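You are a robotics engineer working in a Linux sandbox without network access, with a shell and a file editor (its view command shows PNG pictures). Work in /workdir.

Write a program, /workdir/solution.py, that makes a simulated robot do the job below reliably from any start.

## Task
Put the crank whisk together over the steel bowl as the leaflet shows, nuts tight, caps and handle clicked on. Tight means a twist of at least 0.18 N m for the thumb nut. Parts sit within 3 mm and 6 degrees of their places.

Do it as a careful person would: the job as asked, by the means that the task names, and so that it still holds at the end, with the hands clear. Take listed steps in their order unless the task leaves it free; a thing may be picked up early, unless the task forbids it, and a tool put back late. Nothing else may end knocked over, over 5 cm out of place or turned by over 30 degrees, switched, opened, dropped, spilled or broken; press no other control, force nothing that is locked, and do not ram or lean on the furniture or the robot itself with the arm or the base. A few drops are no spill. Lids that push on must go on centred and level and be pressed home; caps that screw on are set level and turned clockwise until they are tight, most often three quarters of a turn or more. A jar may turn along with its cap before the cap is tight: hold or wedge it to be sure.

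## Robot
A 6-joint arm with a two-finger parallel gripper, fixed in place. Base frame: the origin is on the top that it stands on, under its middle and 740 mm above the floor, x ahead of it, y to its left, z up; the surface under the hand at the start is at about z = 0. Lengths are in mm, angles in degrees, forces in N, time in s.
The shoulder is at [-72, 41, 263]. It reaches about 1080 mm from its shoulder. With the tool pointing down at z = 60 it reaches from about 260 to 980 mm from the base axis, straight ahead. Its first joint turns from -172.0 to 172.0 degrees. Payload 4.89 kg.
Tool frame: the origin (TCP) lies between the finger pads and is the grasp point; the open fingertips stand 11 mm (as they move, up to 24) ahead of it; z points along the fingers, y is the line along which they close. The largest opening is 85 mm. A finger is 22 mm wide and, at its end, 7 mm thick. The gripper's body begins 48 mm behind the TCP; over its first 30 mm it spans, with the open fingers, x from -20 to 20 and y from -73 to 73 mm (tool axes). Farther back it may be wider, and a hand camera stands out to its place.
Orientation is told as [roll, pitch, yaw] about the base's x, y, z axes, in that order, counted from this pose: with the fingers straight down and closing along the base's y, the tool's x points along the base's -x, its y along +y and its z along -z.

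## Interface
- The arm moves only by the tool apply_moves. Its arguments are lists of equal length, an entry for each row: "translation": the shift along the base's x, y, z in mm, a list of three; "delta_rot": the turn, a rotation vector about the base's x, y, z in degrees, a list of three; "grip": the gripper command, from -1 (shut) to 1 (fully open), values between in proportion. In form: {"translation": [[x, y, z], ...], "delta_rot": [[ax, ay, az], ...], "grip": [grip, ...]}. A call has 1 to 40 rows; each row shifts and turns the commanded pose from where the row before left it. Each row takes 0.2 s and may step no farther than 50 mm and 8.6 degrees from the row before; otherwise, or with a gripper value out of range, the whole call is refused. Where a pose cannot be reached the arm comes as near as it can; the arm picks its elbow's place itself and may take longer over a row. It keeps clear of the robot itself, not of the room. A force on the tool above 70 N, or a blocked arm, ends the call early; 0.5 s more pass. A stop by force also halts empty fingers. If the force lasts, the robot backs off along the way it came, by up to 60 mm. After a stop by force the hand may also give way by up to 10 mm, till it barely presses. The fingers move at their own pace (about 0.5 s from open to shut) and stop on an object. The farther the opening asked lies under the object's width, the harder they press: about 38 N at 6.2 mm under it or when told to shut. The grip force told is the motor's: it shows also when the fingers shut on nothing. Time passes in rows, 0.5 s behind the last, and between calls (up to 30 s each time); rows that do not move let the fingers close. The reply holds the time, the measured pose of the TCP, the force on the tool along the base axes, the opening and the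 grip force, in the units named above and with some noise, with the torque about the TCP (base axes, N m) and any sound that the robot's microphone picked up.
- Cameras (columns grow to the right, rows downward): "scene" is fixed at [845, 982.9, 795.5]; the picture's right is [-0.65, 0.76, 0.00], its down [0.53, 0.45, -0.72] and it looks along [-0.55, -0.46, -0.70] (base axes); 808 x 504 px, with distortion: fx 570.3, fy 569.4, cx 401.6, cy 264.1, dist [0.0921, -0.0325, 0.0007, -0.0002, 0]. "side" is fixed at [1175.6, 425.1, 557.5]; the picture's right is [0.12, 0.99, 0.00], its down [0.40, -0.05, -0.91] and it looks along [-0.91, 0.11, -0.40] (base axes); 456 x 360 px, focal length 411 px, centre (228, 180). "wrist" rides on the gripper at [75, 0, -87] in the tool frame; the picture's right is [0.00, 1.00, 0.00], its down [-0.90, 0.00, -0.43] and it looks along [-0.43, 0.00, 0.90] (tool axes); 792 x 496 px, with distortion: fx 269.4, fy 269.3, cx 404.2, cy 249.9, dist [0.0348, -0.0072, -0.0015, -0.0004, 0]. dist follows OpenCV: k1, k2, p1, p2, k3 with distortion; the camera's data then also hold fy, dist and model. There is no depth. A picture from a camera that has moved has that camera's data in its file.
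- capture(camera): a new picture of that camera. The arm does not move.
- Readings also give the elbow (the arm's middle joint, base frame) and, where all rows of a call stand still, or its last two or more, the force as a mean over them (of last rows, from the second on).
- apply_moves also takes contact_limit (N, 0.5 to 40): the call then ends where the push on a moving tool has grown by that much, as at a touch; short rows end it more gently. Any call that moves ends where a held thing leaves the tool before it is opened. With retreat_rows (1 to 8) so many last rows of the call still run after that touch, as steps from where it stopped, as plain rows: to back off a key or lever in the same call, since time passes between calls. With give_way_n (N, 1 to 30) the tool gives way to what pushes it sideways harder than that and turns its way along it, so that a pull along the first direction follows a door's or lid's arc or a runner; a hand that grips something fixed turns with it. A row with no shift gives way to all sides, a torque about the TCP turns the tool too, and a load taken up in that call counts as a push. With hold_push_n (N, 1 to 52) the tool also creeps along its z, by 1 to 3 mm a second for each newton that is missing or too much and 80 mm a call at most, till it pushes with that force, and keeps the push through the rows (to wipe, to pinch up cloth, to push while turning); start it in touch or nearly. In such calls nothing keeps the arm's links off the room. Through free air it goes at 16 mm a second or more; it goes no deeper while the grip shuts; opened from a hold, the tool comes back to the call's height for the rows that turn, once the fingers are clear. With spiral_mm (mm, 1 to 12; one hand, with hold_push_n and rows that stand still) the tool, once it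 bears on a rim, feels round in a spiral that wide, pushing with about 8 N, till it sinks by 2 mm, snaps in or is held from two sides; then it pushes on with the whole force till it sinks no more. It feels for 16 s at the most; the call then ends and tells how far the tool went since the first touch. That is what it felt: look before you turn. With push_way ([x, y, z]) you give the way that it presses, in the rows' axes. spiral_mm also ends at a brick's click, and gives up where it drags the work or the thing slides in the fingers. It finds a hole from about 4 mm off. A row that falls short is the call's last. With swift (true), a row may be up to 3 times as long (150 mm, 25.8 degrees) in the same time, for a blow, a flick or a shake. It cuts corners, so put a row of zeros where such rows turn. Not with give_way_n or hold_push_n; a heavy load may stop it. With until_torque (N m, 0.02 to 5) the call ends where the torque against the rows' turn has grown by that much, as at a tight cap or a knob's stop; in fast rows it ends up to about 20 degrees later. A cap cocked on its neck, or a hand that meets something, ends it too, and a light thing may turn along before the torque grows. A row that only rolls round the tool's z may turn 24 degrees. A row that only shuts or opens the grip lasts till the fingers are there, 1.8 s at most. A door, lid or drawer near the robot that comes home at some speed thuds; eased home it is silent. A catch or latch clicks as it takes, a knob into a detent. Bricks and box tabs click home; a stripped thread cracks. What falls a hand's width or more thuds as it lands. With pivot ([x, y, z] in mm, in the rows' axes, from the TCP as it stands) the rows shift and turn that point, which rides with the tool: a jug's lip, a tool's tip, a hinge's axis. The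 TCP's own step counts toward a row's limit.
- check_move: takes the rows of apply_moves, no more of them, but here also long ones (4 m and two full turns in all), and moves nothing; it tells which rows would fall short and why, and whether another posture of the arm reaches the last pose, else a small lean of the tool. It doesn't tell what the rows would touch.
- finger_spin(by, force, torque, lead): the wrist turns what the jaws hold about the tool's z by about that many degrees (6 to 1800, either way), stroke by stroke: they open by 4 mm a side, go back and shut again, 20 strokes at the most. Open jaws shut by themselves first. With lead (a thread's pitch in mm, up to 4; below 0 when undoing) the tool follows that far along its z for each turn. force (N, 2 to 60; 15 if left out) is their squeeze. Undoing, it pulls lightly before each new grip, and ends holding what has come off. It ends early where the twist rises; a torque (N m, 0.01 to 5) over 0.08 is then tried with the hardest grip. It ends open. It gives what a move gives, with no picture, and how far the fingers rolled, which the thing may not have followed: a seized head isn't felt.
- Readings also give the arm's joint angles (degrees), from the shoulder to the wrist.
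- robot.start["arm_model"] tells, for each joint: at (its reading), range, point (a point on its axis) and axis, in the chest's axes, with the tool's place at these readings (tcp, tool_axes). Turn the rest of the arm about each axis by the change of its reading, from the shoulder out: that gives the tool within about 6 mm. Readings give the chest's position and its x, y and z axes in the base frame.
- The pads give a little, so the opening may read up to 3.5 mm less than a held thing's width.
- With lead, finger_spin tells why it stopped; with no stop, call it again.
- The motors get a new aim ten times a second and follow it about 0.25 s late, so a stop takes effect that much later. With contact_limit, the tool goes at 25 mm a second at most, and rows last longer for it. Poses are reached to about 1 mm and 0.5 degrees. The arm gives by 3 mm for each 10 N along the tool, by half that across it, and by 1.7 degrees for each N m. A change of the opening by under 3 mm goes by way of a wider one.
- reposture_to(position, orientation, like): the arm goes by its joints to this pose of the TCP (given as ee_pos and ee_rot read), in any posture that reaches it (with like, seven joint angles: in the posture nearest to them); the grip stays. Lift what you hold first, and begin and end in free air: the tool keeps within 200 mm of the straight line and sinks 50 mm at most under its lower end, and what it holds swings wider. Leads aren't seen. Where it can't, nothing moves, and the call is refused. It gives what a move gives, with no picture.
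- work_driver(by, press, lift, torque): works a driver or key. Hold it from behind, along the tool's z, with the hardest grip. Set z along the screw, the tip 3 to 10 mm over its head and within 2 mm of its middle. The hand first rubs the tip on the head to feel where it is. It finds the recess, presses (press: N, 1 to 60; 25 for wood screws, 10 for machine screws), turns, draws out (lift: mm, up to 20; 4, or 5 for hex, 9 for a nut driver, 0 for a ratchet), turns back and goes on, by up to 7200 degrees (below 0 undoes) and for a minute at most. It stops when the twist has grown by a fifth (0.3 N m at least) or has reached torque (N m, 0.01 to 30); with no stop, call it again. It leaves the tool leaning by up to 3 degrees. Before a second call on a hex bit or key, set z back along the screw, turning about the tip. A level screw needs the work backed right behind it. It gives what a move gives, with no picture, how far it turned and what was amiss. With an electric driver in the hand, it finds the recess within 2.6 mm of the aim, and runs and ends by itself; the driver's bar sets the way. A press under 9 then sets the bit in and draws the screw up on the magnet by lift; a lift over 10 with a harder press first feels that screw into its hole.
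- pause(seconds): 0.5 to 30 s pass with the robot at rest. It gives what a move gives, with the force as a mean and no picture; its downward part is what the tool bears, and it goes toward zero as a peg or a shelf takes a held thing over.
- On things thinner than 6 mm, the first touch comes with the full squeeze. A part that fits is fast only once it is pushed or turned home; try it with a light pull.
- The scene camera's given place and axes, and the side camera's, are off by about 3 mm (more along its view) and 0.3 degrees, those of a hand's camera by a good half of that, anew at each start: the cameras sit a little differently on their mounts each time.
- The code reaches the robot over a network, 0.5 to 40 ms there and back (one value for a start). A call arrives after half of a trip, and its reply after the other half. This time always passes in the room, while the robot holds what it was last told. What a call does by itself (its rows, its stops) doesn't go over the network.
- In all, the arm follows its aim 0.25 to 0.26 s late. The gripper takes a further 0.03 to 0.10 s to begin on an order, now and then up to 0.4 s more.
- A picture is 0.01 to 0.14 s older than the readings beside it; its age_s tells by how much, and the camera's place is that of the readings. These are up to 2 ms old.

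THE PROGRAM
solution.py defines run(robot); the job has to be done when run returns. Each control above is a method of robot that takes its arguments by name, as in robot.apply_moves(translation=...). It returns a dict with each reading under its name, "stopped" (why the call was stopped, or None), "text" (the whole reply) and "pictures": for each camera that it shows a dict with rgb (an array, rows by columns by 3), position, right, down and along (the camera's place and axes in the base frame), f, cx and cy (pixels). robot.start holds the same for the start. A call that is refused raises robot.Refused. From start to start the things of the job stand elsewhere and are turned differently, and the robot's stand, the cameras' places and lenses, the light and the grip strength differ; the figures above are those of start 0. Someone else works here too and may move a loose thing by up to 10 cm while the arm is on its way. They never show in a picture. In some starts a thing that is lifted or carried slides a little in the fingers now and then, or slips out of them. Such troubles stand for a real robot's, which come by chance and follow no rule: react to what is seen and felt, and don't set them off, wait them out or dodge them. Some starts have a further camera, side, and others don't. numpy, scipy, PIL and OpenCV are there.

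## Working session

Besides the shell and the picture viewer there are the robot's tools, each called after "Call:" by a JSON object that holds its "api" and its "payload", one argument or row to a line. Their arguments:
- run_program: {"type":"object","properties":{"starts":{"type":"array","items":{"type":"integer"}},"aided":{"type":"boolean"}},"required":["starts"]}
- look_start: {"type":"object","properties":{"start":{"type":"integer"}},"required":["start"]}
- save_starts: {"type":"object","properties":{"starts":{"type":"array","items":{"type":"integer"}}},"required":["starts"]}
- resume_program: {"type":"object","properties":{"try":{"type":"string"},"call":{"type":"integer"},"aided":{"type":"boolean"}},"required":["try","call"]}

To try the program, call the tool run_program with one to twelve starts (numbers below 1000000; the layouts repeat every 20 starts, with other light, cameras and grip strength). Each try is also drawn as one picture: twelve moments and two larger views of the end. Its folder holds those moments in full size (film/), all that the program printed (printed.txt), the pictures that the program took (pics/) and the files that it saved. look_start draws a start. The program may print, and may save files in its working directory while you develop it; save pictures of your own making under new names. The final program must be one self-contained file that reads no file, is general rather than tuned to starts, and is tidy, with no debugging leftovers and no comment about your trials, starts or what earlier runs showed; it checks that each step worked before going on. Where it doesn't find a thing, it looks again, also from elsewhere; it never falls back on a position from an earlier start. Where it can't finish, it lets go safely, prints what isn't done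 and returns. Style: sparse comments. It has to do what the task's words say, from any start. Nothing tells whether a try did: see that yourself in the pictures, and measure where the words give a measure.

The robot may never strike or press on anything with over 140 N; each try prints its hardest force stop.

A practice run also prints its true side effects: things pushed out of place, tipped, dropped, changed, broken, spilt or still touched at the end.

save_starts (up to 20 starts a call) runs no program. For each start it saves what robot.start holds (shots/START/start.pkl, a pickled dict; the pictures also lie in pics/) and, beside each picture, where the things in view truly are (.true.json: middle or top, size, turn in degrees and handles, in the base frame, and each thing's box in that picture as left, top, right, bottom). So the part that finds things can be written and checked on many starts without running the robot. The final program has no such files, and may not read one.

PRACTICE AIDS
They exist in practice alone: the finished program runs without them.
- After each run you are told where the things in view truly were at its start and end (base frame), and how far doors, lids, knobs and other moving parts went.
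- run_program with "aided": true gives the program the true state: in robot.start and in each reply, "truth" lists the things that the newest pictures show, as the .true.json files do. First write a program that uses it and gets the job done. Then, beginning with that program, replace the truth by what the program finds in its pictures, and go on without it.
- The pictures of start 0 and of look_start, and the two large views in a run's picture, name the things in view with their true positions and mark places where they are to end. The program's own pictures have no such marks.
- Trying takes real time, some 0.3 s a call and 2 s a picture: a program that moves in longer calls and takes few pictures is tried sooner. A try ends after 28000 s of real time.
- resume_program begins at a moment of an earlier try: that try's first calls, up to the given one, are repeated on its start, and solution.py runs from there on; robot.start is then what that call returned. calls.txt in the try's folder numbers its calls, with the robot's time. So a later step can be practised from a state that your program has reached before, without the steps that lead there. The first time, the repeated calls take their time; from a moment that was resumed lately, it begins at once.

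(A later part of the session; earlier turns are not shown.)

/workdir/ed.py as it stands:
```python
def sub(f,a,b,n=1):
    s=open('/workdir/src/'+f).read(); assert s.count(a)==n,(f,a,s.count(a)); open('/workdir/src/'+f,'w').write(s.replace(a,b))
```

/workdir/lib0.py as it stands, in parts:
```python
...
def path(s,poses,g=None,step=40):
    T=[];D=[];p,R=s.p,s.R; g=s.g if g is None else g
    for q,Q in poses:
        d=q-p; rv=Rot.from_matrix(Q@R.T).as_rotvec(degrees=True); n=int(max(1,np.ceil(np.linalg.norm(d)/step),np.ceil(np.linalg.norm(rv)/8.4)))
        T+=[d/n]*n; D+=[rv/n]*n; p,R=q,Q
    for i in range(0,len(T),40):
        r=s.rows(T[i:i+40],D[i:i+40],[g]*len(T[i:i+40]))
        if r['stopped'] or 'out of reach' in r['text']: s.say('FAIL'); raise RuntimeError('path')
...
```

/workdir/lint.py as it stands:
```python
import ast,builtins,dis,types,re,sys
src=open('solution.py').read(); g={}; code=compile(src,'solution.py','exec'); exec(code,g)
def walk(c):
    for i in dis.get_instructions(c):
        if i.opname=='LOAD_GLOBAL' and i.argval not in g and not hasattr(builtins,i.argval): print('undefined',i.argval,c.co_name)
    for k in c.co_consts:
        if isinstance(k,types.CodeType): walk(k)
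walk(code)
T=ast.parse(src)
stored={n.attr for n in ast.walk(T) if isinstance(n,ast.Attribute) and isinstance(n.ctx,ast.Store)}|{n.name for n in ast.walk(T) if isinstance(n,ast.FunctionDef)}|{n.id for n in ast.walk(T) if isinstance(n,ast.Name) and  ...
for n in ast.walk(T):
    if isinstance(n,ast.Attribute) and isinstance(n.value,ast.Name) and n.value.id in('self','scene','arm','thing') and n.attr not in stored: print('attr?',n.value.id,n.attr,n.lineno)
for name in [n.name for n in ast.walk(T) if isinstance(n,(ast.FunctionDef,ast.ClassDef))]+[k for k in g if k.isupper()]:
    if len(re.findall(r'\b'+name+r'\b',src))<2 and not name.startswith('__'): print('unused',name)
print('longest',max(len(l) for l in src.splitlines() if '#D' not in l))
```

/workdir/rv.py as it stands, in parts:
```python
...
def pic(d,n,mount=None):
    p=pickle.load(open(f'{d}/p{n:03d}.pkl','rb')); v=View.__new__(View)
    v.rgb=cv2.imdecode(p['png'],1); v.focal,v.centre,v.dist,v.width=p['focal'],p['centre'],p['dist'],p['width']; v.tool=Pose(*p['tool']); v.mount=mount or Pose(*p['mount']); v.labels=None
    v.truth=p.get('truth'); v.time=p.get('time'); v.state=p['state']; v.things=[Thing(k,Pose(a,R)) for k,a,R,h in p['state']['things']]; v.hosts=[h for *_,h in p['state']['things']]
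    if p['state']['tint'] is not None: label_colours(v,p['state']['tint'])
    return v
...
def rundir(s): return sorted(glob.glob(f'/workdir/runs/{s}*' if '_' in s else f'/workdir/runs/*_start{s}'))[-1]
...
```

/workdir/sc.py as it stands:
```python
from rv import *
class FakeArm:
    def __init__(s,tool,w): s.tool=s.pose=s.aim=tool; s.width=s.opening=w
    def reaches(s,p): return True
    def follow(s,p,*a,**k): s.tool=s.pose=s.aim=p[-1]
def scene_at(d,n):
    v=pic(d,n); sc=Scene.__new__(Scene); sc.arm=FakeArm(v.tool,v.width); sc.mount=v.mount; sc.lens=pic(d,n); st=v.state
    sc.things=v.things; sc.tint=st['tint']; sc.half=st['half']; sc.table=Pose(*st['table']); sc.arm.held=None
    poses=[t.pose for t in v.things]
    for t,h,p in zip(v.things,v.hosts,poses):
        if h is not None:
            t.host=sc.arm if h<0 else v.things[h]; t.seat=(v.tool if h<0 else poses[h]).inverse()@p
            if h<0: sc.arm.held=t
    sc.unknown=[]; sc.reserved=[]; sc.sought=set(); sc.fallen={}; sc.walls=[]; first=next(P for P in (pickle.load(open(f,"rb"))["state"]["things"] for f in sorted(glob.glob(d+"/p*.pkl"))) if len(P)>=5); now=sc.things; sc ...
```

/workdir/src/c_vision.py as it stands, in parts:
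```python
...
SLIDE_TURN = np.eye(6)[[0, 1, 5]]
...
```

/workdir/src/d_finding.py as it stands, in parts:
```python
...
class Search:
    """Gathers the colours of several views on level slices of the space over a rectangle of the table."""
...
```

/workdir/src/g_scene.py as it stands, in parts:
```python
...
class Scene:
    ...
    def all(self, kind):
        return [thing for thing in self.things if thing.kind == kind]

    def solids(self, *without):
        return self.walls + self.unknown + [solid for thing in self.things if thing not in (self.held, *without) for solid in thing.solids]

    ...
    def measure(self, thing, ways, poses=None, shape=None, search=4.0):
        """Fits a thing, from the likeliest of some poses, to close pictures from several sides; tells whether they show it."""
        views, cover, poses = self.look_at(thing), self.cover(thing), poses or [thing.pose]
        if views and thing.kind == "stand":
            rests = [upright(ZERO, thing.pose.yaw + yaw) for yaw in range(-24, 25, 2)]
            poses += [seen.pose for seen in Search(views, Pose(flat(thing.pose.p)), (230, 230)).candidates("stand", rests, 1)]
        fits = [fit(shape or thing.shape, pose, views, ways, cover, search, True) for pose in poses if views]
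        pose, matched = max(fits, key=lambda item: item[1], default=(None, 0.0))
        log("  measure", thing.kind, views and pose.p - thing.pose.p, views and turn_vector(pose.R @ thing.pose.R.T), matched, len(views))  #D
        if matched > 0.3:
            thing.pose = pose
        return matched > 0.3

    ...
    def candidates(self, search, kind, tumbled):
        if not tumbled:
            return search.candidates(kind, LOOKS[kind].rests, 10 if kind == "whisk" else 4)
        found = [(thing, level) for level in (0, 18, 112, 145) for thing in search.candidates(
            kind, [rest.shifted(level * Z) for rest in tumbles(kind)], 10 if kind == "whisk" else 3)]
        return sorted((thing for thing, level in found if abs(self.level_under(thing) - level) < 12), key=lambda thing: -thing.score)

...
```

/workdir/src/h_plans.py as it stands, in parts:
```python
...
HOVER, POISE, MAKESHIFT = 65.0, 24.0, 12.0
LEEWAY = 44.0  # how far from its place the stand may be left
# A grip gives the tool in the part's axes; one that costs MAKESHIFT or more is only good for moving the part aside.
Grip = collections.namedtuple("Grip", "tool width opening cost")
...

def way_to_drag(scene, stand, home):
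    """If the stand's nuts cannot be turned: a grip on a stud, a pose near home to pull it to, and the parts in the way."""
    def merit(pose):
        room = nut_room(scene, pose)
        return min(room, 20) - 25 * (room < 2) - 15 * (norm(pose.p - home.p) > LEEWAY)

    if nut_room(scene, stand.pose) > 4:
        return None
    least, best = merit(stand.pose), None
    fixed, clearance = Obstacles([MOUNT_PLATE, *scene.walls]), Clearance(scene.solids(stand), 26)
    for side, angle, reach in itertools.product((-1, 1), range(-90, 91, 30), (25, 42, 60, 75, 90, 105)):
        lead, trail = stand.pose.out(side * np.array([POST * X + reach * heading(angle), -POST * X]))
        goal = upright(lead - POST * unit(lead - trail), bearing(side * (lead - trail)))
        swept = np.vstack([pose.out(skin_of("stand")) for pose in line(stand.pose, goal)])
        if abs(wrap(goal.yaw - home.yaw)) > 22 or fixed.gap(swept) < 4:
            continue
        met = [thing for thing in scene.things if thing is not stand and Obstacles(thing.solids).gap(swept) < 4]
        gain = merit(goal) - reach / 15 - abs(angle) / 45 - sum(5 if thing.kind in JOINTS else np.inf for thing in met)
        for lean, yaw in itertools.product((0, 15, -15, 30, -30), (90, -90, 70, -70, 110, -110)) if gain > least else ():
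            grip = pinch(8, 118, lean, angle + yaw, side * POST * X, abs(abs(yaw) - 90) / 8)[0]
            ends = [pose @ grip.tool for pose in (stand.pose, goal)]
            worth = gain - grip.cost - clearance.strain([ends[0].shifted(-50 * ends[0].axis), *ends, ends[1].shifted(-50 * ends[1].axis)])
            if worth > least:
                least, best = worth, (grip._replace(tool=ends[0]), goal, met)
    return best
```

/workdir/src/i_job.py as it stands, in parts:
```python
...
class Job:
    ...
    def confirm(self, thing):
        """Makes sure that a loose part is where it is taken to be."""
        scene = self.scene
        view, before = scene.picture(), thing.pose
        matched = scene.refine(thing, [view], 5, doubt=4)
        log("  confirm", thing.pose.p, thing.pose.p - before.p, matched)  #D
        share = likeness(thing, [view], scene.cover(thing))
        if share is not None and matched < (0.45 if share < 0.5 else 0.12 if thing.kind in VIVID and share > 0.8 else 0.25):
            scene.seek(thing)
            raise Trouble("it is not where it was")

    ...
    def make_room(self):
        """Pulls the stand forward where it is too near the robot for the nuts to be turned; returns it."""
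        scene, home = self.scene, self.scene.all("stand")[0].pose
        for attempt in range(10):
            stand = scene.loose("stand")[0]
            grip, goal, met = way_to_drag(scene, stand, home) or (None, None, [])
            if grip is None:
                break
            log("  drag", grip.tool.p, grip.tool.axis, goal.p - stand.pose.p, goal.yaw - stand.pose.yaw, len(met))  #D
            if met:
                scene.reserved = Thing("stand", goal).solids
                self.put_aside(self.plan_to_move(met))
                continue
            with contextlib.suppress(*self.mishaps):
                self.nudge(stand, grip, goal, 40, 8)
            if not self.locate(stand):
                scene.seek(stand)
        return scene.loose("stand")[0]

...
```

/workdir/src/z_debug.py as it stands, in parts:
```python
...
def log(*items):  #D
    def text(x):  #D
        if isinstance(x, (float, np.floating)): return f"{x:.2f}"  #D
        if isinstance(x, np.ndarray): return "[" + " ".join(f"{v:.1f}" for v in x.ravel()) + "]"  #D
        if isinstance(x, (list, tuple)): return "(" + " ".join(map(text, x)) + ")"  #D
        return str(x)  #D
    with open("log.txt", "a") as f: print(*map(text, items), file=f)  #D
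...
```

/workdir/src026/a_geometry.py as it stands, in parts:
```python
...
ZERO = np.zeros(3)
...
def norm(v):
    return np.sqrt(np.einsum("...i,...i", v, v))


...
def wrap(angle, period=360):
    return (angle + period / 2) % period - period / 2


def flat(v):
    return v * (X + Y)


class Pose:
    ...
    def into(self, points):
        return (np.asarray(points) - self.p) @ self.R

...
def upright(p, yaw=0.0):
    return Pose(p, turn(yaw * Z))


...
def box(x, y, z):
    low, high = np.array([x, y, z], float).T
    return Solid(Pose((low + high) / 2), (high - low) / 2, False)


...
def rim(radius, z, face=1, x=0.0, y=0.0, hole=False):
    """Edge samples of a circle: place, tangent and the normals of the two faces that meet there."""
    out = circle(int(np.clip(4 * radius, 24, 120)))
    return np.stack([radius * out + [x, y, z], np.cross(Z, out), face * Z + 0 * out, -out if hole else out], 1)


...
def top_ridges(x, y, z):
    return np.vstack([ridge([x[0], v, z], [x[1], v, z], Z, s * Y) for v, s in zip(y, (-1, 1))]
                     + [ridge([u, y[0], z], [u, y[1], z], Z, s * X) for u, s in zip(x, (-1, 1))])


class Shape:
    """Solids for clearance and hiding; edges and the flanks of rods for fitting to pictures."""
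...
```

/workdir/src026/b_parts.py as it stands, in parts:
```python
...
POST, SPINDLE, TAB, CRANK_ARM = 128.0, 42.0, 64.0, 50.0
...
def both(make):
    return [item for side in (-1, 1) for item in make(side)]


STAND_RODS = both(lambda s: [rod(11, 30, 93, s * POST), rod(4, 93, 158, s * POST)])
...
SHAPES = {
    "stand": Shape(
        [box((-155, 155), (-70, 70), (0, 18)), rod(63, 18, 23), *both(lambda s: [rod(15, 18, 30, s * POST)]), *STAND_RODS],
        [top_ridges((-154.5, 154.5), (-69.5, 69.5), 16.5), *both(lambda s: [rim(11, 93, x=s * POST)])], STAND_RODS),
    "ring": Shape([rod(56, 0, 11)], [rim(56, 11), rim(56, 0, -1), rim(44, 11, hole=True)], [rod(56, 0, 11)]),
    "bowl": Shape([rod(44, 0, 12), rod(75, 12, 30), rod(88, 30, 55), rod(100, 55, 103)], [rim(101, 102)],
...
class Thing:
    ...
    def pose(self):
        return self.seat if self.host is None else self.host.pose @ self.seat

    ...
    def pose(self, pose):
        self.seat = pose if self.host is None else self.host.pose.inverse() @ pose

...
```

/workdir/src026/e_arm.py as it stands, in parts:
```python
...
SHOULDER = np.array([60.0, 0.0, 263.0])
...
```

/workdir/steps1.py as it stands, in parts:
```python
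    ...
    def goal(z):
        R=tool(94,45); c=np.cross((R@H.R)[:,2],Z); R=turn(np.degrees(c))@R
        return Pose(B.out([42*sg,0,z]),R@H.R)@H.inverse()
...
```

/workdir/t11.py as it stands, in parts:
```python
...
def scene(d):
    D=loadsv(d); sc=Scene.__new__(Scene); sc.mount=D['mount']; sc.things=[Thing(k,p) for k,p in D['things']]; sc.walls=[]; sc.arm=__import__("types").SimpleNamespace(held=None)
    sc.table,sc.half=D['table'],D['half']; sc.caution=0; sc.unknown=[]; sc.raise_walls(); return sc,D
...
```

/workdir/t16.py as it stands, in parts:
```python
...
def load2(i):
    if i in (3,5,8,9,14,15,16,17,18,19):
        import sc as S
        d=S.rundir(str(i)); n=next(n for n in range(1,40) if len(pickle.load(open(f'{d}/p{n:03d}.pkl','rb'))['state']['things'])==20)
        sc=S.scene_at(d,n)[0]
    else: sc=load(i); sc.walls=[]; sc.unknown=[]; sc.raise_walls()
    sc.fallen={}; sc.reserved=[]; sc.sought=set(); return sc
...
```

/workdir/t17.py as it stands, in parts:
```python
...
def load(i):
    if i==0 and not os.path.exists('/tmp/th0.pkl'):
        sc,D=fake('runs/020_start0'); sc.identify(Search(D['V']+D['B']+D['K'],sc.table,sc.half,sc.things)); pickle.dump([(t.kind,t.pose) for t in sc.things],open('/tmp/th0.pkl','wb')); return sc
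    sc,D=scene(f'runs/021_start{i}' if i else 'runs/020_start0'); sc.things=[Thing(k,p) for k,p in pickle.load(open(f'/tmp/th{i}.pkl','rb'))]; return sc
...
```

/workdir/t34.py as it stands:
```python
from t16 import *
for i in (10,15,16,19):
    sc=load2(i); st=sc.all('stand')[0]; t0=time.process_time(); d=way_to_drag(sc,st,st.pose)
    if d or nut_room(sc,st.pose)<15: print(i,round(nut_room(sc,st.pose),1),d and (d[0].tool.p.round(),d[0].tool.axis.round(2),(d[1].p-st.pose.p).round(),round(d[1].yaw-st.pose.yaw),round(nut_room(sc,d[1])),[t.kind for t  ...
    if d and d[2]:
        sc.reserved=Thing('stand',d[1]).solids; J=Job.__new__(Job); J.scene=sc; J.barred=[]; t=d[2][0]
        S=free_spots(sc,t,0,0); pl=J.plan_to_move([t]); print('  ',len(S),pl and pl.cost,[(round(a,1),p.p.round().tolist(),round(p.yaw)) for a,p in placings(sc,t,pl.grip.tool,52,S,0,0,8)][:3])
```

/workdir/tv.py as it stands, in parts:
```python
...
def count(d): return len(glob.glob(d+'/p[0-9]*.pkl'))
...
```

```bash
cd /workdir && cat > t53.py <<'E'
from sc import *
import re
S=SHAPES['stand']
def variant(x,y,z,rims):
    return Shape(S.solids,[top_ridges((-x,x),(-y,y),z),*both(lambda s:[rim(11,93,x=s*POST)]),*rims],STAND_RODS,[box((-150,150),(-65,65),(0,16)),*S.solids[2:]])
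V={'old':S,'plate':variant(154.5,69.5,16.5,[]),'plate17':variant(154.5,69.5,17.3,[]),'rims':variant(154.5,69.5,17.3,[rim(63,23),rim(58,23,hole=True)])}
for d in sorted(glob.glob('/workdir/runs/02[5-9]_start*')):
    L=open(d+'/log.txt').read().splitlines()
    for i,l in enumerate(L):
        if 'measure stand' in l:
            ns=[int(x.split()[1]) for x in L[i-3:i] if 'pic' in x]
            sc,v=scene_at(d,ns[-1]); st=sc.all('stand')[0]; views=[pic(d,n) for n in ns]; p0=st.pose
            sc.look_at=lambda t:views; row=[]
            tr=[(t['centre'],t['yaw']) for t in v.truth if 'stand' in t['name']][0]
            for k,sh in V.items():
                out=[]; dev.log=lambda *a: out.append(a); st.pose=p0
                sc.measure(st,SLIDE_TURN,shape=sh,search=8); e=st.pose.p-tr[0]
                row.append(f'{e[0]:5.1f}{e[1]:5.1f}{(st.pose.yaw-tr[1]+90)%180-90:5.1f} {out[0][-2]:.2f}')
            print(d[-2:],' |'.join(row))
E
python3 t53.py
```

```text
10  -0.0  0.3  0.4 0.42 |  0.1  0.2  0.4 0.57 | -0.0  0.2  0.3 0.47 | -0.1  0.3  0.3 0.39
10  -0.1  0.7 -0.3 0.55 | -0.1  0.6 -0.2 0.64 | -0.2  0.6 -0.2 0.52 | -0.1  0.7 -0.3 0.44
10   0.3 -0.1  0.2 0.59 |  0.3 -0.2  0.2 0.65 |  0.3 -0.2  0.2 0.50 |  0.3 -0.2  0.2 0.48
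16   0.2  0.4 -0.2 0.60 |  0.2  0.4 -0.2 0.57 |  0.2  0.4 -0.2 0.52 |  0.2  0.3 -0.2 0.47
16   0.2  0.2 -0.2 0.61 |  0.2  0.2 -0.2 0.57 |  0.2  0.2 -0.2 0.52 |  0.2  0.2 -0.2 0.48
16   0.3  0.3 -0.2 0.64 |  0.2  0.3 -0.2 0.58 |  0.2  0.3 -0.2 0.52 |  0.2  0.2 -0.2 0.49
10  -0.2 -0.2  0.3 0.72 | -0.2 -0.2  0.3 0.65 | -0.2 -0.2  0.3 0.56 | -0.2 -0.2  0.3 0.52
15   0.0 -0.3 -0.2 0.67 |  0.0 -0.3 -0.2 0.68 |  0.0 -0.3 -0.2 0.54 |  0.1 -0.2 -0.1 0.47
15  -2.5 11.2 -5.5 0.50 | -2.5 11.1 -5.4 0.37 | -2.5 11.2 -5.5 0.37 | -0.2 -0.2 -0.2 0.46
15  -0.2 -0.2 -0.1 0.65 | -0.1 -0.2 -0.1 0.68 | -0.2 -0.2 -0.1 0.56 | -0.2 -0.2 -0.1 0.48
15  -0.2 -0.2 -0.2 0.72 | -0.2 -0.2 -0.2 0.70 | -0.2 -0.2 -0.2 0.58 | -0.1 -0.2 -0.2 0.50
16   0.4  0.4  0.3 0.54 | -0.0  0.5  0.3 0.51 | -0.6  0.5  0.3 0.48 |  0.3  0.3  0.4 0.45
19   0.1  0.4 -0.2 0.70 |  0.1  0.4 -0.2 0.68 |  0.1  0.4 -0.2 0.57 |  0.1  0.4 -0.2 0.51
t3  -0.1 -0.6  0.2 0.68 | -0.0 -0.4  0.2 0.61 | -0.1 -0.4  0.2 0.52 | -0.1 -0.5  0.2 0.46
t4  -0.3  0.3 -0.0 0.61 | -0.3  0.3 -0.0 0.58 | -0.2  0.5  0.0 0.58 | -0.3  0.5  0.0 0.48
t4  -0.3  0.0  0.1 0.69 | -0.3  0.0  0.1 0.66 | -0.3  0.0  0.1 0.58 | -0.3  0.0  0.1 0.49
t4  -0.3  0.3 -0.1 0.67 | -0.3  0.3 -0.0 0.63 | -0.3  0.3 -0.1 0.58 | -0.3  0.3 -0.1 0.49
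t4  -0.1  0.1 -0.1 0.60 | -0.2  0.1 -0.1 0.57 | -0.1  0.1 -0.1 0.50 | -0.1  0.2 -0.1 0.45
15  -0.5  0.1 -0.1 0.74 | -0.5  0.1 -0.1 0.72 | -0.5  0.1 -0.1 0.59 | -0.5  0.1 -0.1 0.50
15  -0.6  0.3 -0.0 0.63 | -0.5  0.3 -0.0 0.62 | -0.6  0.3 -0.0 0.51 | -0.5  0.3 -0.0 0.47
15  -0.1 -0.2 -0.0 0.68 | -0.0 -0.1 -0.0 0.66 | -0.1 -0.1 -0.1 0.60 | -0.0 -0.1 -0.0 0.47
15   0.0  0.2 -0.1 0.73 |  0.0  0.3 -0.1 0.68 | -0.0  0.3 -0.1 0.60 |  0.1  0.3 -0.1 0.50
15  -0.2 -0.4 -0.5 0.66 | -0.2 -0.4 -0.5 0.65 | -0.2 -0.4 -0.5 0.55 | -0.2 -0.3 -0.5 0.47
```

```bash
cd /workdir && python3 - <<'E'
from ed import sub
sub('g_scene.py','''            poses += [seen.pose for seen in Search(views, Pose(flat(thing.pose.p)), (230, 230)).candidates("stand", rests, 1)]
''','''            found = Search(views, Pose(flat(thing.pose.p)), (230, 230)).candidates("stand", rests, 1)
            poses += [seen.pose @ upright(ZERO, yaw) for seen in found for yaw in (-1.5, -0.75, 0, 0.75, 1.5)]
''')
E
sed -i "s/^V=.*/V={'old':S}/" t53.py; python3 t53.py | tr '\n' ';'
```

```text
10  -0.1  0.3  0.3 0.46;10  -0.1  0.7 -0.3 0.55;10   0.3 -0.1  0.2 0.60;16   0.2  0.4 -0.2 0.60;16   0.2  0.2 -0.2 0.62;16   0.3  0.3 -0.2 0.65;10  -0.2 -0.2  0.3 0.72;15   0.0 -0.3 -0.2 0.67;15  -0.2 -0.3 -0.2 0.67;15  -0.2 -0.2 -0.1 0.65;15  -0.2 -0.2 -0.2 0.73;16   0.4  0.4  0.3 0.54;19   0.1  0.4 -0.2 0.70;t3  -0.1 -0.6  0.2 0.68;t4  -0.3  0.3 -0.0 0.61;t4  -0.3  0.0  0.1 0.69;t4  -0.3  0.3 -0.1 0.67;t4  -0.1  0.1 -0.1 0.60;15  -0.5  0.1 -0.1 0.74;15  -0.6  0.3 -0.0 0.63;15  -0.1 -0.2 -0.0 0.68;15   0.0  0.2 -0.1 0.73;15  -0.2 -0.4 -0.5 0.66;
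```

```bash
cd /workdir && python3 - <<'E'
from ed import sub
sub('h_plans.py','''LEEWAY = 44.0  # how far from its place the stand may be left
''','')
sub('h_plans.py',''' - 15 * (norm(pose.p - home.p) > LEEWAY)''','')
sub('h_plans.py','def way_to_drag(scene, stand, home):','def way_to_drag(scene, stand):')
sub('h_plans.py','a grip on a stud, a pose near home to pull it to,','a grip on a stud, a pose to pull it to,')
sub('h_plans.py','abs(wrap(goal.yaw - home.yaw)) > 22','abs(wrap(goal.yaw - stand.pose.yaw)) > 22')
sub('i_job.py','''        scene, home = self.scene, self.scene.all("stand")[0].pose
''','''        scene = self.scene
''')
sub('i_job.py','way_to_drag(scene, stand, home)','way_to_drag(scene, stand)')
E
sed -i 's/way_to_drag(sc,st,st.pose)/way_to_drag(sc,st)/' t34.py; python3 t34.py | cut -c1-170; sed -i 's/^DROPS, UNTIL = .*/DROPS, UNTIL = [], 99  #D/' src/z_debug.py && python3 build.py && python3 lint.py; rm -rf src030; cp -r src src030
```

```text
10 -22.2 (array([490., 125., 142.]), array([ 0.,  0., -1.]), array([42.,  0.,  0.]), 0, 32, []) 10.1
15 -42.2 (array([ 266., -294.,  142.]), array([ 0.,  0., -1.]), array([102.,  25.,   0.]), 0, 13, ['bridge']) 13.0
   6 2.0512772797296224 [(np.float64(2.2), [487.0, 185.0, 0.0], -160), (np.float64(2.7), [506.0, 185.0, 0.0], 155), (np.float64(3.5), [486.0, 140.0, 0.0], -25)]
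16 -31.1 (array([ 93., 497., 142.]), array([ 0.,  0., -1.]), array([30., 63.,  0.]), 7, 29, []) 15.0
19 -0.2 (array([548., 127., 142.]), array([ 0.,  0., -1.]), array([24.,  8.,  0.]), 0, 25, []) 15.8
2209 lines
longest 146
```

Call:
{"api": "run_program", "payload": {
  "starts": [35,36,30,39,24,20,27,34,32,31],
  "aided": true
}}

```text
start 35: the program ran to its end; ended at 1550 s after 702 calls; force stops 0; side effects: none; picture: runs/030_start35/film.png
truly, at the start (base frame, mm): whisk stand middle [142.0, -324.0, 79.0], turned -166.0 degrees; bowl ring middle [211.0, -76.0, 6.0], turned -80.0 degrees; footed steel bowl middle [478.0, -17.0, 52.0], turned 173.0 degrees; gear bridge middle [447.0, -330.0, 37.0], turned -98.0 degrees; spacer middle [27.0, -616.0, 20.0], turned -123.0 degrees; wire whisk middle [311.0, -721.0, 22.0], turned -175.0 degrees; small gear middle [46.0, -497.0, 9.0], turned 39.0 degrees; spacer middle [109.0, -730.0, 20.0], turned 174.0 degrees; wire whisk middle [257.0, -843.0, 22.0], turned -5.0 degrees; small gear middle [83.0, -574.0, 9.0], turned -94.0 degrees; crank gear middle [44.0, -768.0, 32.0], turned 99.0 degrees; sugar funnel middle [437.0, -765.0, 116.0], turned -107.0 degrees; thumb nut middle [286.0, -488.0, 8.0], turned 87.0 degrees; spindle cap middle [254.0, -558.0, 7.0], turned -145.0 degrees; thumb nut middle [224.0, -704.0, 8.0], turned -140.0 degrees; spindle cap middle [302.0, -571.0, 7.0], turned 109.0 degrees
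truly, at the end (base frame, mm): whisk stand middle [235.0, -292.0, 79.0], turned -167.0 degrees; bowl ring middle [235.0, -293.0, 24.0], turned -128.0 degrees; footed steel bowl middle [236.0, -294.0, 70.0], turned 80.0 degrees; gear bridge middle [242.0, -319.0, 169.0], turned -167.0 degrees; spacer middle [111.0, -321.0, 113.0], turned -151.0 degrees; wire whisk middle [277.0, -283.0, 111.0], turned 56.0 degrees; small gear middle [195.0, -303.0, 158.0], turned -36.0 degrees; spacer middle [360.0, -263.0, 113.0], turned -52.0 degrees; wire whisk middle [195.0, -303.0, 111.0], turned -169.0 degrees; small gear middle [277.0, -283.0, 158.0], turned 9.0 degrees; crank gear middle [221.0, -296.0, 181.0], turned -166.0 degrees; sugar funnel middle [251.0, -355.0, 148.0], turned -114.0 degrees; thumb nut middle [360.0, -263.0, 153.0], turned 35.0 degrees; spindle cap middle [195.0, -303.0, 175.0], turned 147.0 degrees; thumb nut middle [111.0, -321.0, 153.0], turned 103.0 degrees; spindle cap middle [277.0, -283.0, 175.0], turned 121.0 degrees

start 36: the program ran to its end; ended at 1370 s after 631 calls; force stops 0; side effects: none; picture: runs/030_start36/film.png
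truly, at the start (base frame, mm): whisk stand middle [3.0, 405.0, 79.0], turned 46.0 degrees; bowl ring middle [-175.0, 185.0, 6.0], turned 15.0 degrees; footed steel bowl middle [-432.0, 329.0, 52.0], turned -36.0 degrees; gear bridge middle [-140.0, 478.0, 37.0], turned 48.0 degrees; spacer middle [419.0, 521.0, 20.0], turned 138.0 degrees; wire whisk middle [98.0, 656.0, 62.0], turned -160.0 degrees; small gear middle [227.0, 477.0, 9.0], turned -139.0 degrees; spacer middle [353.0, 509.0, 20.0], turned -35.0 degrees; wire whisk middle [307.0, 772.0, 22.0], turned 134.0 degrees; small gear middle [138.0, 931.0, 9.0], turned 81.0 degrees; crank gear middle [28.0, 855.0, 32.0], turned 138.0 degrees; sugar funnel middle [163.0, 806.0, 116.0], turned 45.0 degrees; thumb nut middle [270.0, 447.0, 8.0], turned -14.0 degrees; spindle cap middle [319.0, 600.0, 7.0], turned -173.0 degrees; thumb nut middle [171.0, 357.0, 8.0], turned 13.0 degrees; spindle cap middle [412.0, 657.0, 7.0], turned -80.0 degrees
truly, at the end (base frame, mm): whisk stand middle [36.0, 456.0, 79.0], turned 57.0 degrees; bowl ring middle [36.0, 455.0, 24.0], turned -10.0 degrees; footed steel bowl middle [36.0, 457.0, 70.0], turned -97.0 degrees; gear bridge middle [13.0, 471.0, 169.0], turned 57.0 degrees; spacer middle [-33.0, 348.0, 113.0], turned -170.0 degrees; wire whisk middle [58.0, 492.0, 111.0], turned -112.0 degrees; small gear middle [13.0, 421.0, 158.0], turned -160.0 degrees; spacer middle [105.0, 564.0, 113.0], turned -12.0 degrees; wire whisk middle [13.0, 421.0, 111.0], turned -87.0 degrees; small gear middle [58.0, 492.0, 158.0], turned 54.0 degrees; crank gear middle [44.0, 469.0, 181.0], turned 58.0 degrees; sugar funnel middle [-18.0, 491.0, 148.0], turned 106.0 degrees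; thumb nut middle [-33.0, 348.0, 153.0], turned 32.0 degrees; spindle cap middle [13.0, 421.0, 175.0], turned -152.0 degrees; thumb nut middle [105.0, 564.0, 153.0], turned -52.0 degrees; spindle cap middle [58.0, 492.0, 175.0], turned -69.0 degrees

start 30: the program ran to its end; ended at 1341 s after 598 calls; force stops 0; side effects: none; picture: runs/030_start30/film.png
truly, at the start (base frame, mm): whisk stand middle [362.0, 124.0, 79.0], turned 0.0 degrees; bowl ring middle [353.0, -62.0, 6.0], turned -117.0 degrees; footed steel bowl middle [-27.0, 273.0, 52.0], turned -71.0 degrees; gear bridge middle [383.0, 290.0, 37.0], turned 180.0 degrees; spacer middle [791.0, 114.0, 20.0], turned 121.0 degrees; wire whisk middle [804.0, 214.0, 22.0], turned -85.0 degrees; small gear middle [872.0, 161.0, 9.0], turned -65.0 degrees; spacer middle [576.0, 194.0, 20.0], turned -97.0 degrees; wire whisk middle [709.0, 7.0, 22.0], turned 150.0 degrees; small gear middle [761.0, -152.0, 9.0], turned 164.0 degrees; crank gear middle [780.0, 432.0, 32.0], turned -22.0 degrees; sugar funnel middle [785.0, 305.0, 116.0], turned 0.0 degrees; thumb nut middle [534.0, -26.0, 8.0], turned 153.0 degrees; spindle cap middle [464.0, -2.0, 7.0], turned -142.0 degrees; thumb nut middle [471.0, -87.0, 8.0], turned -96.0 degrees; spindle cap middle [897.0, 47.0, 7.0], turned 57.0 degrees
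truly, at the end (base frame, mm): whisk stand middle [396.0, 124.0, 79.0], turned 1.0 degrees; bowl ring middle [395.0, 125.0, 24.0], turned -56.0 degrees; footed steel bowl middle [395.0, 125.0, 70.0], turned -143.0 degrees; gear bridge middle [396.0, 151.0, 169.0], turned 1.0 degrees; spacer middle [268.0, 122.0, 113.0], turned 104.0 degrees; wire whisk middle [438.0, 125.0, 111.0], turned 180.0 degrees; small gear middle [437.0, 125.0, 158.0], turned -65.0 degrees; spacer middle [524.0, 126.0, 113.0], turned 54.0 degrees; wire whisk middle [354.0, 124.0, 111.0], turned -1.0 degrees; small gear middle [354.0, 124.0, 158.0], turned 166.0 degrees; crank gear middle [411.0, 124.0, 181.0], turned 2.0 degrees; sugar funnel middle [395.0, 188.0, 148.0], turned 70.0 degrees; thumb nut middle [268.0, 123.0, 153.0], turned 137.0 degrees; spindle cap middle [438.0, 125.0, 175.0], turned -81.0 degrees; thumb nut middle [524.0, 125.0, 153.0], turned -91.0 degrees; spindle cap middle [354.0, 124.0, 175.0], turned 68.0 degrees

start 39: the program ran to its end; ended at 1353 s after 645 calls; force stops 0; side effects: none; picture: runs/030_start39/film.png
truly, at the start (base frame, mm): whisk stand middle [427.0, 86.0, 79.0], turned 18.0 degrees; bowl ring middle [167.0, 203.0, 6.0], turned 20.0 degrees; footed steel bowl middle [151.0, 428.0, 52.0], turned -1.0 degrees; gear bridge middle [514.0, 332.0, 37.0], turned -178.0 degrees; spacer middle [793.0, 113.0, 20.0], turned 23.0 degrees; wire whisk middle [910.0, 361.0, 22.0], turned -64.0 degrees; small gear middle [806.0, 601.0, 9.0], turned -93.0 degrees; spacer middle [663.0, 231.0, 20.0], turned 143.0 degrees; wire whisk middle [778.0, 279.0, 22.0], turned 18.0 degrees; small gear middle [730.0, 94.0, 9.0],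 turned -51.0 degrees; crank gear middle [962.0, 133.0, 32.0], turned 24.0 degrees; sugar funnel middle [835.0, 455.0, 116.0], turned 0.0 degrees; thumb nut middle [723.0, 621.0, 8.0], turned 167.0 degrees; spindle cap middle [700.0, 298.0, 7.0], turned -76.0 degrees; thumb nut middle [639.0, 165.0, 8.0], turned 70.0 degrees; spindle cap middle [829.0, 332.0, 7.0], turned 157.0 degrees
truly, at the end (base frame, mm): whisk stand middle [445.0, 93.0, 79.0], turned 18.0 degrees; bowl ring middle [446.0, 94.0, 24.0], turned -89.0 degrees; footed steel bowl middle [446.0, 94.0, 70.0], turned -76.0 degrees; gear bridge middle [454.0, 68.0, 170.0], turned -162.0 degrees; spacer middle [324.0, 54.0, 113.0], turned 76.0 degrees; wire whisk middle [485.0, 107.0, 111.0], turned -113.0 degrees; small gear middle [406.0, 81.0, 158.0], turned -114.0 degrees; spacer middle [566.0, 133.0, 113.0], turned 121.0 degrees; wire whisk middle [406.0, 81.0, 111.0], turned 18.0 degrees; small gear middle [485.0, 107.0, 158.0], turned -42.0 degrees; crank gear middle [431.0, 89.0, 181.0], turned -161.0 degrees; sugar funnel middle [466.0, 33.0, 149.0], turned 22.0 degrees; thumb nut middle [567.0, 133.0, 153.0], turned 105.0 degrees; spindle cap middle [485.0, 107.0, 175.0], turned -88.0 degrees; thumb nut middle [323.0, 54.0, 153.0], turned 58.0 degrees; spindle cap middle [406.0, 81.0, 175.0], turned 106.0 degrees

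start 24: the program ran to its end; ended at 1457 s after 635 calls; force stops 0; side effects: none; picture: runs/030_start24/film.png
truly, at the start (base frame, mm): whisk stand middle [470.0, -59.0, 79.0], turned -49.0 degrees; bowl ring middle [279.0, 97.0, 6.0], turned -43.0 degrees; footed steel bowl middle [336.0, 368.0, 52.0], turned -116.0 degrees; gear bridge middle [576.0, 72.0, 37.0], turned -51.0 degrees; spacer middle [861.0, -372.0, 20.0], turned -75.0 degrees; wire whisk middle [903.0, -66.0, 22.0], turned -51.0 degrees; small gear middle [543.0, -512.0, 9.0], turned 74.0 degrees; spacer middle [961.0, -314.0, 20.0], turned 38.0 degrees; wire whisk middle [438.0, -349.0, 22.0], turned 31.0 degrees; small gear middle [775.0, -44.0, 9.0], turned -45.0 degrees; crank gear middle [643.0, -367.0, 32.0], turned 39.0 degrees; sugar funnel middle [868.0, -244.0, 116.0], turned -45.0 degrees; thumb nut middle [622.0, -236.0, 8.0], turned 106.0 degrees; spindle cap middle [424.0, -339.0, 7.0], turned 136.0 degrees; thumb nut middle [415.0, -260.0, 8.0], turned 164.0 degrees; spindle cap middle [393.0, -202.0, 7.0], turned 115.0 degrees
truly, at the end (base frame, mm): whisk stand middle [469.0, -59.0, 79.0], turned -48.0 degrees; bowl ring middle [469.0, -57.0, 24.0], turned -25.0 degrees; footed steel bowl middle [470.0, -58.0, 70.0], turned 168.0 degrees; gear bridge middle [490.0, -41.0, 169.0], turned -48.0 degrees; spacer middle [554.0, -155.0, 113.0], turned -50.0 degrees; wire whisk middle [497.0, -90.0, 111.0], turned -36.0 degrees; small gear middle [442.0, -28.0, 158.0], turned 66.0 degrees; spacer middle [385.0, 37.0, 113.0], turned -157.0 degrees; wire whisk middle [442.0, -28.0, 111.0], turned 139.0 degrees; small gear middle [497.0, -90.0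, 158.0], turned -169.0 degrees; crank gear middle [480.0, -70.0, 181.0], turned -48.0 degrees; sugar funnel middle [518.0, -17.0, 148.0], turned 11.0 degrees; thumb nut middle [554.0, -155.0, 153.0], turned 62.0 degrees; spindle cap middle [497.0, -90.0, 175.0], turned 159.0 degrees; thumb nut middle [384.0, 37.0, 153.0], turned -161.0 degrees; spindle cap middle [442.0, -28.0, 175.0], turned 21.0 degrees

start 20: the program ran to its end; ended at 1834 s after 896 calls; force stops 0; side effects: none; picture: runs/030_start20/film.png
truly, at the start (base frame, mm): whisk stand middle [120.0, 401.0, 79.0], turned 154.0 degrees; bowl ring middle [-64.0, 214.0, 6.0], turned 73.0 degrees; footed steel bowl middle [-244.0, 371.0, 52.0], turned 45.0 degrees; gear bridge middle [-39.0, 614.0, 37.0], turned -137.0 degrees; spacer middle [373.0, 611.0, 20.0], turned -81.0 degrees; wire whisk middle [290.0, 931.0, 64.0], turned 105.0 degrees; small gear middle [467.0, 806.0, 9.0], turned -117.0 degrees; spacer middle [229.0, 706.0, 20.0], turned -165.0 degrees; wire whisk middle [279.0, 566.0, 22.0], turned -30.0 degrees; small gear middle [225.0, 968.0, 9.0], turned 141.0 degrees; sugar funnel middle [233.0, 877.0, 116.0], turned 45.0 degrees; thumb nut middle [427.0, 398.0, 8.0], turned 140.0 degrees; spindle cap middle [267.0, 761.0, 7.0], turned -104.0 degrees; thumb nut middle [198.0, 609.0, 8.0], turned 144.0 degrees; spindle cap middle [272.0, 629.0, 7.0], turned 9.0 degrees; axle cap middle [370.0, 836.0, 8.0], turned 9.0 degrees
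truly, at the end (base frame, mm): whisk stand middle [119.0, 399.0, 79.0], turned 154.0 degrees; bowl ring middle [119.0, 399.0, 24.0], turned 93.0 degrees; footed steel bowl middle [120.0, 400.0, 70.0], turned -54.0 degrees; gear bridge middle [131.0, 424.0, 169.0], turned -26.0 degrees; spacer middle [234.0, 342.0, 113.0], turned -105.0 degrees; wire whisk middle [157.0, 381.0, 111.0], turned -102.0 degrees; small gear middle [82.0, 419.0, 158.0], turned -29.0 degrees; spacer middle [5.0, 456.0, 113.0], turned -146.0 degrees; wire whisk middle [82.0, 419.0, 111.0], turned -84.0 degrees; small gear middle [157.0, 381.0, 158.0], turned -31.0 degrees; crank gear middle [133.0, 393.0, 181.0], turned -26.0 degrees; sugar funnel middle [148.0, 457.0, 148.0], turned 34.0 degrees; thumb nut middle [234.0, 342.0, 153.0], turned 126.0 degrees; spindle cap middle [82.0, 419.0, 175.0], turned -105.0 degrees; thumb nut middle [5.0, 456.0, 153.0], turned 174.0 degrees; spindle cap middle [157.0, 381.0, 175.0], turned -84.0 degrees

start 27: the program ran to its end; ended at 1373 s after 660 calls; force stops 0; side effects: none; picture: runs/030_start27/film.png
truly, at the start (base frame, mm): whisk stand middle [475.0, -142.0, 79.0], turned -45.0 degrees; bowl ring middle [221.0, -21.0, 6.0], turned -70.0 degrees; footed steel bowl middle [334.0, 196.0, 52.0], turned -44.0 degrees; gear bridge middle [579.0, -11.0, 37.0], turned -51.0 degrees; spacer middle [830.0, -159.0, 20.0], turned 58.0 degrees; wire whisk middle [982.0, -312.0, 22.0], turned 41.0 degrees; small gear middle [556.0, -602.0, 9.0], turned -154.0 degrees; spacer middle [782.0, -504.0, 20.0], turned 29.0 degrees; wire whisk middle [906.0, -243.0, 25.0], turned 160.0 degrees; small gear middle [554.0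, -397.0, 9.0], turned 113.0 degrees; crank gear middle [705.0, -274.0, 32.0], turned -45.0 degrees; sugar funnel middle [859.0, -302.0, 116.0], turned -46.0 degrees; thumb nut middle [698.0, -435.0, 8.0], turned -171.0 degrees; spindle cap middle [672.0, -626.0, 7.0], turned 71.0 degrees; thumb nut middle [472.0, -306.0, 8.0], turned 31.0 degrees; spindle cap middle [799.0, -364.0, 7.0], turned 179.0 degrees
truly, at the end (base frame, mm): whisk stand middle [475.0, -143.0, 79.0], turned -45.0 degrees; bowl ring middle [474.0, -144.0, 24.0], turned -110.0 degrees; footed steel bowl middle [474.0, -143.0, 70.0], turned -86.0 degrees; gear bridge middle [494.0, -123.0, 169.0], turned -45.0 degrees; spacer middle [385.0, -53.0, 113.0], turned 161.0 degrees; wire whisk middle [505.0, -173.0, 111.0], turned -161.0 degrees; small gear middle [445.0, -113.0, 158.0], turned -178.0 degrees; spacer middle [566.0, -232.0, 113.0], turned 33.0 degrees; wire whisk middle [445.0, -113.0, 111.0], turned 113.0 degrees; small gear middle [505.0, -173.0, 158.0], turned 126.0 degrees; crank gear middle [486.0, -153.0, 181.0], turned -45.0 degrees; sugar funnel middle [520.0, -98.0, 148.0], turned 23.0 degrees; thumb nut middle [566.0, -233.0, 153.0], turned -180.0 degrees; spindle cap middle [445.0, -113.0, 175.0], turned 91.0 degrees; thumb nut middle [384.0, -52.0, 153.0], turned -79.0 degrees; spindle cap middle [505.0, -173.0, 175.0], turned 90.0 degrees

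start 34: the program ran to its end; ended at 1818 s after 938 calls; force stops 0; side effects: none; picture: runs/030_start34/film.png
truly, at the start (base frame, mm): whisk stand middle [440.0, 125.0, 79.0], turned 0.0 degrees; bowl ring middle [284.0, -58.0, 6.0], turned 64.0 degrees; footed steel bowl middle [66.0, 273.0, 52.0], turned 125.0 degrees; gear bridge middle [405.0, 292.0, 37.0], turned 174.0 degrees; spacer middle [733.0, 484.0, 20.0], turned 96.0 degrees; wire whisk middle [916.0, 136.0, 22.0], turned 17.0 degrees; small gear middle [971.0, 270.0, 9.0], turned -55.0 degrees; spacer middle [609.0, -93.0, 20.0], turned 97.0 degrees; wire whisk middle [646.0, -12.0, 22.0], turned -158.0 degrees; small gear middle [759.0, 159.0, 9.0], turned 101.0 degrees; crank gear middle [829.0, -100.0, 32.0], turned 108.0 degrees; sugar funnel middle [836.0, 300.0, 116.0], turned 1.0 degrees; thumb nut middle [703.0, 148.0, 8.0], turned -44.0 degrees; spindle cap middle [437.0, -31.0, 7.0], turned -30.0 degrees; thumb nut middle [698.0, 211.0, 8.0], turned -140.0 degrees; spindle cap middle [861.0, 63.0, 7.0], turned -82.0 degrees
truly, at the end (base frame, mm): whisk stand middle [440.0, 125.0, 79.0], turned 0.0 degrees; bowl ring middle [439.0, 126.0, 24.0], turned 126.0 degrees; footed steel bowl middle [439.0, 125.0, 70.0], turned 83.0 degrees; gear bridge middle [440.0, 152.0, 170.0], turned 0.0 degrees; spacer middle [568.0, 125.0, 113.0], turned -66.0 degrees; wire whisk middle [481.0, 124.0, 111.0], turned -66.0 degrees; small gear middle [481.0, 124.0, 158.0], turned -66.0 degrees; spacer middle [312.0, 125.0, 113.0], turned 58.0 degrees; wire whisk middle [398.0, 125.0, 111.0], turned -139.0 degrees; small gear middle [398.0, 125.0, 158.0], turned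 101.0 degrees; crank gear middle [455.0, 125.0, 181.0], turned 1.0 degrees; sugar funnel middle [440.0, 188.0, 149.0], turned 60.0 degrees; thumb nut middle [568.0, 125.0, 153.0], turned -131.0 degrees; spindle cap middle [398.0, 125.0, 175.0], turned -120.0 degrees; thumb nut middle [312.0, 125.0, 153.0], turned -78.0 degrees; spindle cap middle [481.0, 124.0, 175.0], turned 166.0 degrees

start 32: the program ran to its end; ended at 1421 s after 689 calls; force stops 0; side effects: none; picture: runs/030_start32/film.png
truly, at the start (base frame, mm): whisk stand middle [311.0, 138.0, 79.0], turned -97.0 degrees; bowl ring middle [120.0, 203.0, 6.0], turned -19.0 degrees; footed steel bowl middle [70.0, 416.0, 52.0], turned -17.0 degrees; gear bridge middle [390.0, 395.0, 37.0], turned 8.0 degrees; spacer middle [939.0, 174.0, 20.0], turned -158.0 degrees; wire whisk middle [674.0, 484.0, 22.0], turned -64.0 degrees; small gear middle [772.0, 16.0, 9.0], turned 172.0 degrees; spacer middle [514.0, 193.0, 20.0], turned 76.0 degrees; wire whisk middle [648.0, 79.0, 22.0], turned 9.0 degrees; small gear middle [919.0, 383.0, 9.0], turned -170.0 degrees; crank gear middle [501.0, 83.0, 32.0], turned -150.0 degrees; sugar funnel middle [821.0, 401.0, 116.0], turned -4.0 degrees; thumb nut middle [465.0, 211.0, 8.0], turned 178.0 degrees; spindle cap middle [727.0, 315.0, 7.0], turned -29.0 degrees; thumb nut middle [785.0, 177.0, 8.0], turned 76.0 degrees; spindle cap middle [806.0, 310.0, 7.0], turned 50.0 degrees
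truly, at the end (base frame, mm): whisk stand middle [309.0, 138.0, 79.0], turned -97.0 degrees; bowl ring middle [309.0, 137.0, 24.0], turned -90.0 degrees; footed steel bowl middle [309.0, 138.0, 70.0], turned -143.0 degrees; gear bridge middle [336.0, 135.0, 169.0], turned -97.0 degrees; spacer middle [325.0, 265.0, 113.0], turned -105.0 degrees; wire whisk middle [305.0, 96.0, 111.0], turned -93.0 degrees; small gear middle [315.0, 179.0, 158.0], turned -105.0 degrees; spacer middle [294.0, 11.0, 113.0], turned 30.0 degrees; wire whisk middle [314.0, 179.0, 111.0], turned -45.0 degrees; small gear middle [305.0, 96.0, 158.0], turned 156.0 degrees; crank gear middle [307.0, 123.0, 181.0], turned -98.0 degrees; sugar funnel middle [373.0, 131.0, 148.0], turned -30.0 degrees; thumb nut middle [325.0, 265.0, 153.0], turned -64.0 degrees; spindle cap middle [314.0, 179.0, 175.0], turned 164.0 degrees; thumb nut middle [294.0, 11.0, 153.0], turned 31.0 degrees; spindle cap middle [305.0, 96.0, 175.0], turned -126.0 degrees

start 31: the program ran to its end; ended at 1354 s after 666 calls; force stops 0; side effects: none; picture: runs/030_start31/film.png
truly, at the start (base frame, mm): whisk stand middle [295.0, -345.0, 79.0], turned -90.0 degrees; bowl ring middle [248.0, -65.0, 6.0], turned -66.0 degrees; footed steel bowl middle [450.0, 30.0, 52.0], turned 91.0 degrees; gear bridge middle [444.0, -294.0, 37.0], turned -92.0 degrees; spacer middle [335.0, -605.0, 20.0], turned 98.0 degrees; wire whisk middle [187.0, -521.0, 22.0], turned 29.0 degrees; small gear middle [17.0, -647.0, 9.0], turned 17.0 degrees; spacer middle [284.0, -877.0, 20.0], turned 76.0 degrees; wire whisk middle [373.0, -775.0, 22.0], turned -66.0 degrees; small gear middle [192.0,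 -640.0, 9.0], turned -151.0 degrees; crank gear middle [376.0, -691.0, 32.0], turned 111.0 degrees; sugar funnel middle [480.0, -716.0, 116.0], turned -93.0 degrees; thumb nut middle [182.0, -263.0, 8.0], turned -124.0 degrees; spindle cap middle [145.0, -628.0, 7.0], turned 49.0 degrees; thumb nut middle [256.0, -696.0, 8.0], turned -68.0 degrees; spindle cap middle [346.0, -547.0, 7.0], turned -180.0 degrees
truly, at the end (base frame, mm): whisk stand middle [294.0, -345.0, 79.0], turned -90.0 degrees; bowl ring middle [294.0, -345.0, 24.0], turned -177.0 degrees; footed steel bowl middle [293.0, -345.0, 70.0], turned 14.0 degrees; gear bridge middle [323.0, -344.0, 169.0], turned -90.0 degrees; spacer middle [295.0, -473.0, 113.0], turned 97.0 degrees; wire whisk middle [296.0, -303.0, 111.0], turned 106.0 degrees; small gear middle [296.0, -303.0, 158.0], turned -3.0 degrees; spacer middle [293.0, -217.0, 113.0], turned 86.0 degrees; wire whisk middle [295.0, -387.0, 111.0], turned 24.0 degrees; small gear middle [295.0, -387.0, 158.0], turned 135.0 degrees; crank gear middle [295.0, -360.0, 181.0], turned -90.0 degrees; sugar funnel middle [358.0, -345.0, 148.0], turned -33.0 degrees; thumb nut middle [294.0, -217.0, 153.0], turned 156.0 degrees; spindle cap middle [296.0, -303.0, 175.0], turned 59.0 degrees; thumb nut middle [295.0, -473.0, 153.0], turned -86.0 degrees; spindle cap middle [295.0, -387.0, 175.0], turned -150.0 degrees
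```

```bash
cd /workdir; cat > ok.py <<'E'
import sys,glob,re,collections
for d in sorted(glob.glob(f'/workdir/runs/{sys.argv[1]}_start*')):
    L=open(d+'/log.txt').read().splitlines(); R=open(d+'/replies.txt').read()
    cur=''; T=[]
    for l in L:
        if l.startswith('=='): cur=' '.join(l.split()[1:-3])
        if l.startswith('TROUBLE'): T.append(cur+':'+l[8:70].strip())
    snd=collections.Counter(re.findall(r'heard: ([^|\n]*)',R))
    print(d.split('_')[-1],dict(snd),'torque',R.count('rose to the torque'),'adj',sum('adjust' in l for l in L),L[-1],T)
E
python3 ok.py 030
python3 - <<'E'
import json,glob,re,pickle,numpy as np
import sys; sys.path.insert(0,'/workdir')
from t16 import *
for i in range(20):
    sc=load2(i); st=sc.all('stand')[0]; lf=sc.all('leaflet')[0]
    f=sorted(glob.glob(f'/workdir/shots/{i}/**/*.true.json',recursive=True))
    tr=[t for p in f for t in (lambda j: j if isinstance(j,list) else j.get('things',[]))(json.load(open(p))) if 'stand' in t['name']][0]
    P=upright(st.pose.p,tr['yaw'])
    print(i,tr['yaw'],'rel leaflet',round(wrap(tr['yaw']-lf.pose.yaw)),'shoulder y',round(P.into(SHOULDER)[1]),end=' | ')
E
```

```text
start20 {'snap': 4, 'thud ': 1} torque 2 adj 5 END 1831.50 345.59 303 MB ['cap:the cap slipped out of the fingers', 'cap:it is not where it was', 'crank:the crank slipped out of the fingers', 'crank:it does not go in']
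start24 {'snap': 4} torque 2 adj 5 END 1454.70 291.75 302 MB ['cap:no way to take it']
start27 {'snap': 4} torque 2 adj 4 END 1371.10 212.96 299 MB []
start30 {'snap': 4} torque 2 adj 5 END 1338.70 214.21 299 MB []
start31 {'snap': 4} torque 2 adj 6 END 1352.30 200.70 298 MB ['whisk:it is not where it was']
start32 {'snap': 4} torque 2 adj 6 END 1419.00 188.27 301 MB ['nut:the grasp missed']
start34 {'thud ': 1, 'snap': 4} torque 2 adj 5 END 1816.40 289.65 295 MB ['nut:the nut slipped out of the fingers', 'cap:the cap slipped out of the fingers', 'cap:it is not where it was', 'cap:it is not where it was', 'cap:it does not go in', 'cap:it is not where it was']
start35 {'snap': 4} torque 2 adj 5 END 1548.00 221.79 289 MB ['whisk:it does not go in']
start36 {'snap': 4} torque 2 adj 5 END 1368.40 218.75 301 MB []
start39 {'snap': 4} torque 2 adj 6 END 1350.30 186.67 327 MB ['spacer:the grasp missed']
0 154.0 rel leaflet 109 shoulder y 386 | 1 4.0 rel leaflet 2 shoulder y -267 | 2 58.0 rel leaflet 103 shoulder y 326 | 3 -45.0 rel leaflet 0 shoulder y -232 | 4 -49.0 rel leaflet -4 shoulder y -271 | 5 75.0 rel leaflet 120 shoulder y 393 | 6 -39.0 rel leaflet 6 shoulder y -140 | 7 -45.0 rel leaflet 0 shoulder y -194 | 8 -2.0 rel leaflet -2 shoulder y -289 | 9 89.0 rel leaflet 87 shoulder y 287 | 10 0.0 rel leaflet 2 shoulder y -124 | 11 -90.0 rel leaflet 0 shoulder y -235 | 12 -97.0 rel leaflet -97 shoulder y -233 | 13 -6.0 rel leaflet 86 shoulder y -608 | 14 0.0 rel leaflet 0 shoulder y -125 | 15 -166.0 rel leaflet -76 shoulder y -334 | 16 46.0 rel leaflet -1 shoulder y -322 | 17 1.0 rel leaflet 1 shoulder y -230 | 18 70.0 rel leaflet 70 shoulder y 351 | 19 18.0 rel leaflet 17 shoulder y 31 | 
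```

```bash
cd /workdir && ls v pics | head -40; cat leaf.py | head -30
```

```text
pics:

v:
a.png
sc0.png
sc12.png
sc16.png
sc4.png
sc8.png
import pickle,cv2,numpy as np
from geo import *
L=lambda n:pickle.load(open(f'runs/002_start1/leaf_{n}.pkl','rb'))
ims=[]
for n in ('90_60','90_160','90_260','90_360','150_260','150_360'):
    p=L(n); im=p['rgb'][::-1,::-1,::-1][150:,150:650]
    ims.append(cv2.resize(im,None,fx=1.6,fy=1.6,interpolation=cv2.INTER_CUBIC))
cv2.imwrite('v/a.png',np.vstack([np.hstack(ims[i:i+2]) for i in (0,2,4)]))
```

```bash
cd /workdir && python3 - <<'E'
import pickle,cv2,numpy as np,rv
L=lambda n:pickle.load(open(f'runs/002_start1/leaf_{n}.pkl','rb'))
ims=[cv2.resize(L(n)['rgb'][::-1,::-1,::-1][150:,150:650],None,fx=1.5,fy=1.5,interpolation=cv2.INTER_CUBIC) for n in ('90_60','90_360','150_360')]
v=rv.pic(rv.rundir('027_start15'),34); ims.append(cv2.resize(v.rgb[20:366,150:650,::-1],ims[0].shape[1::-1]))
cv2.imwrite('v/a.png',np.vstack([np.hstack(ims[:2]),np.hstack(ims[2:])]))
E
```

```text
(no output)
```

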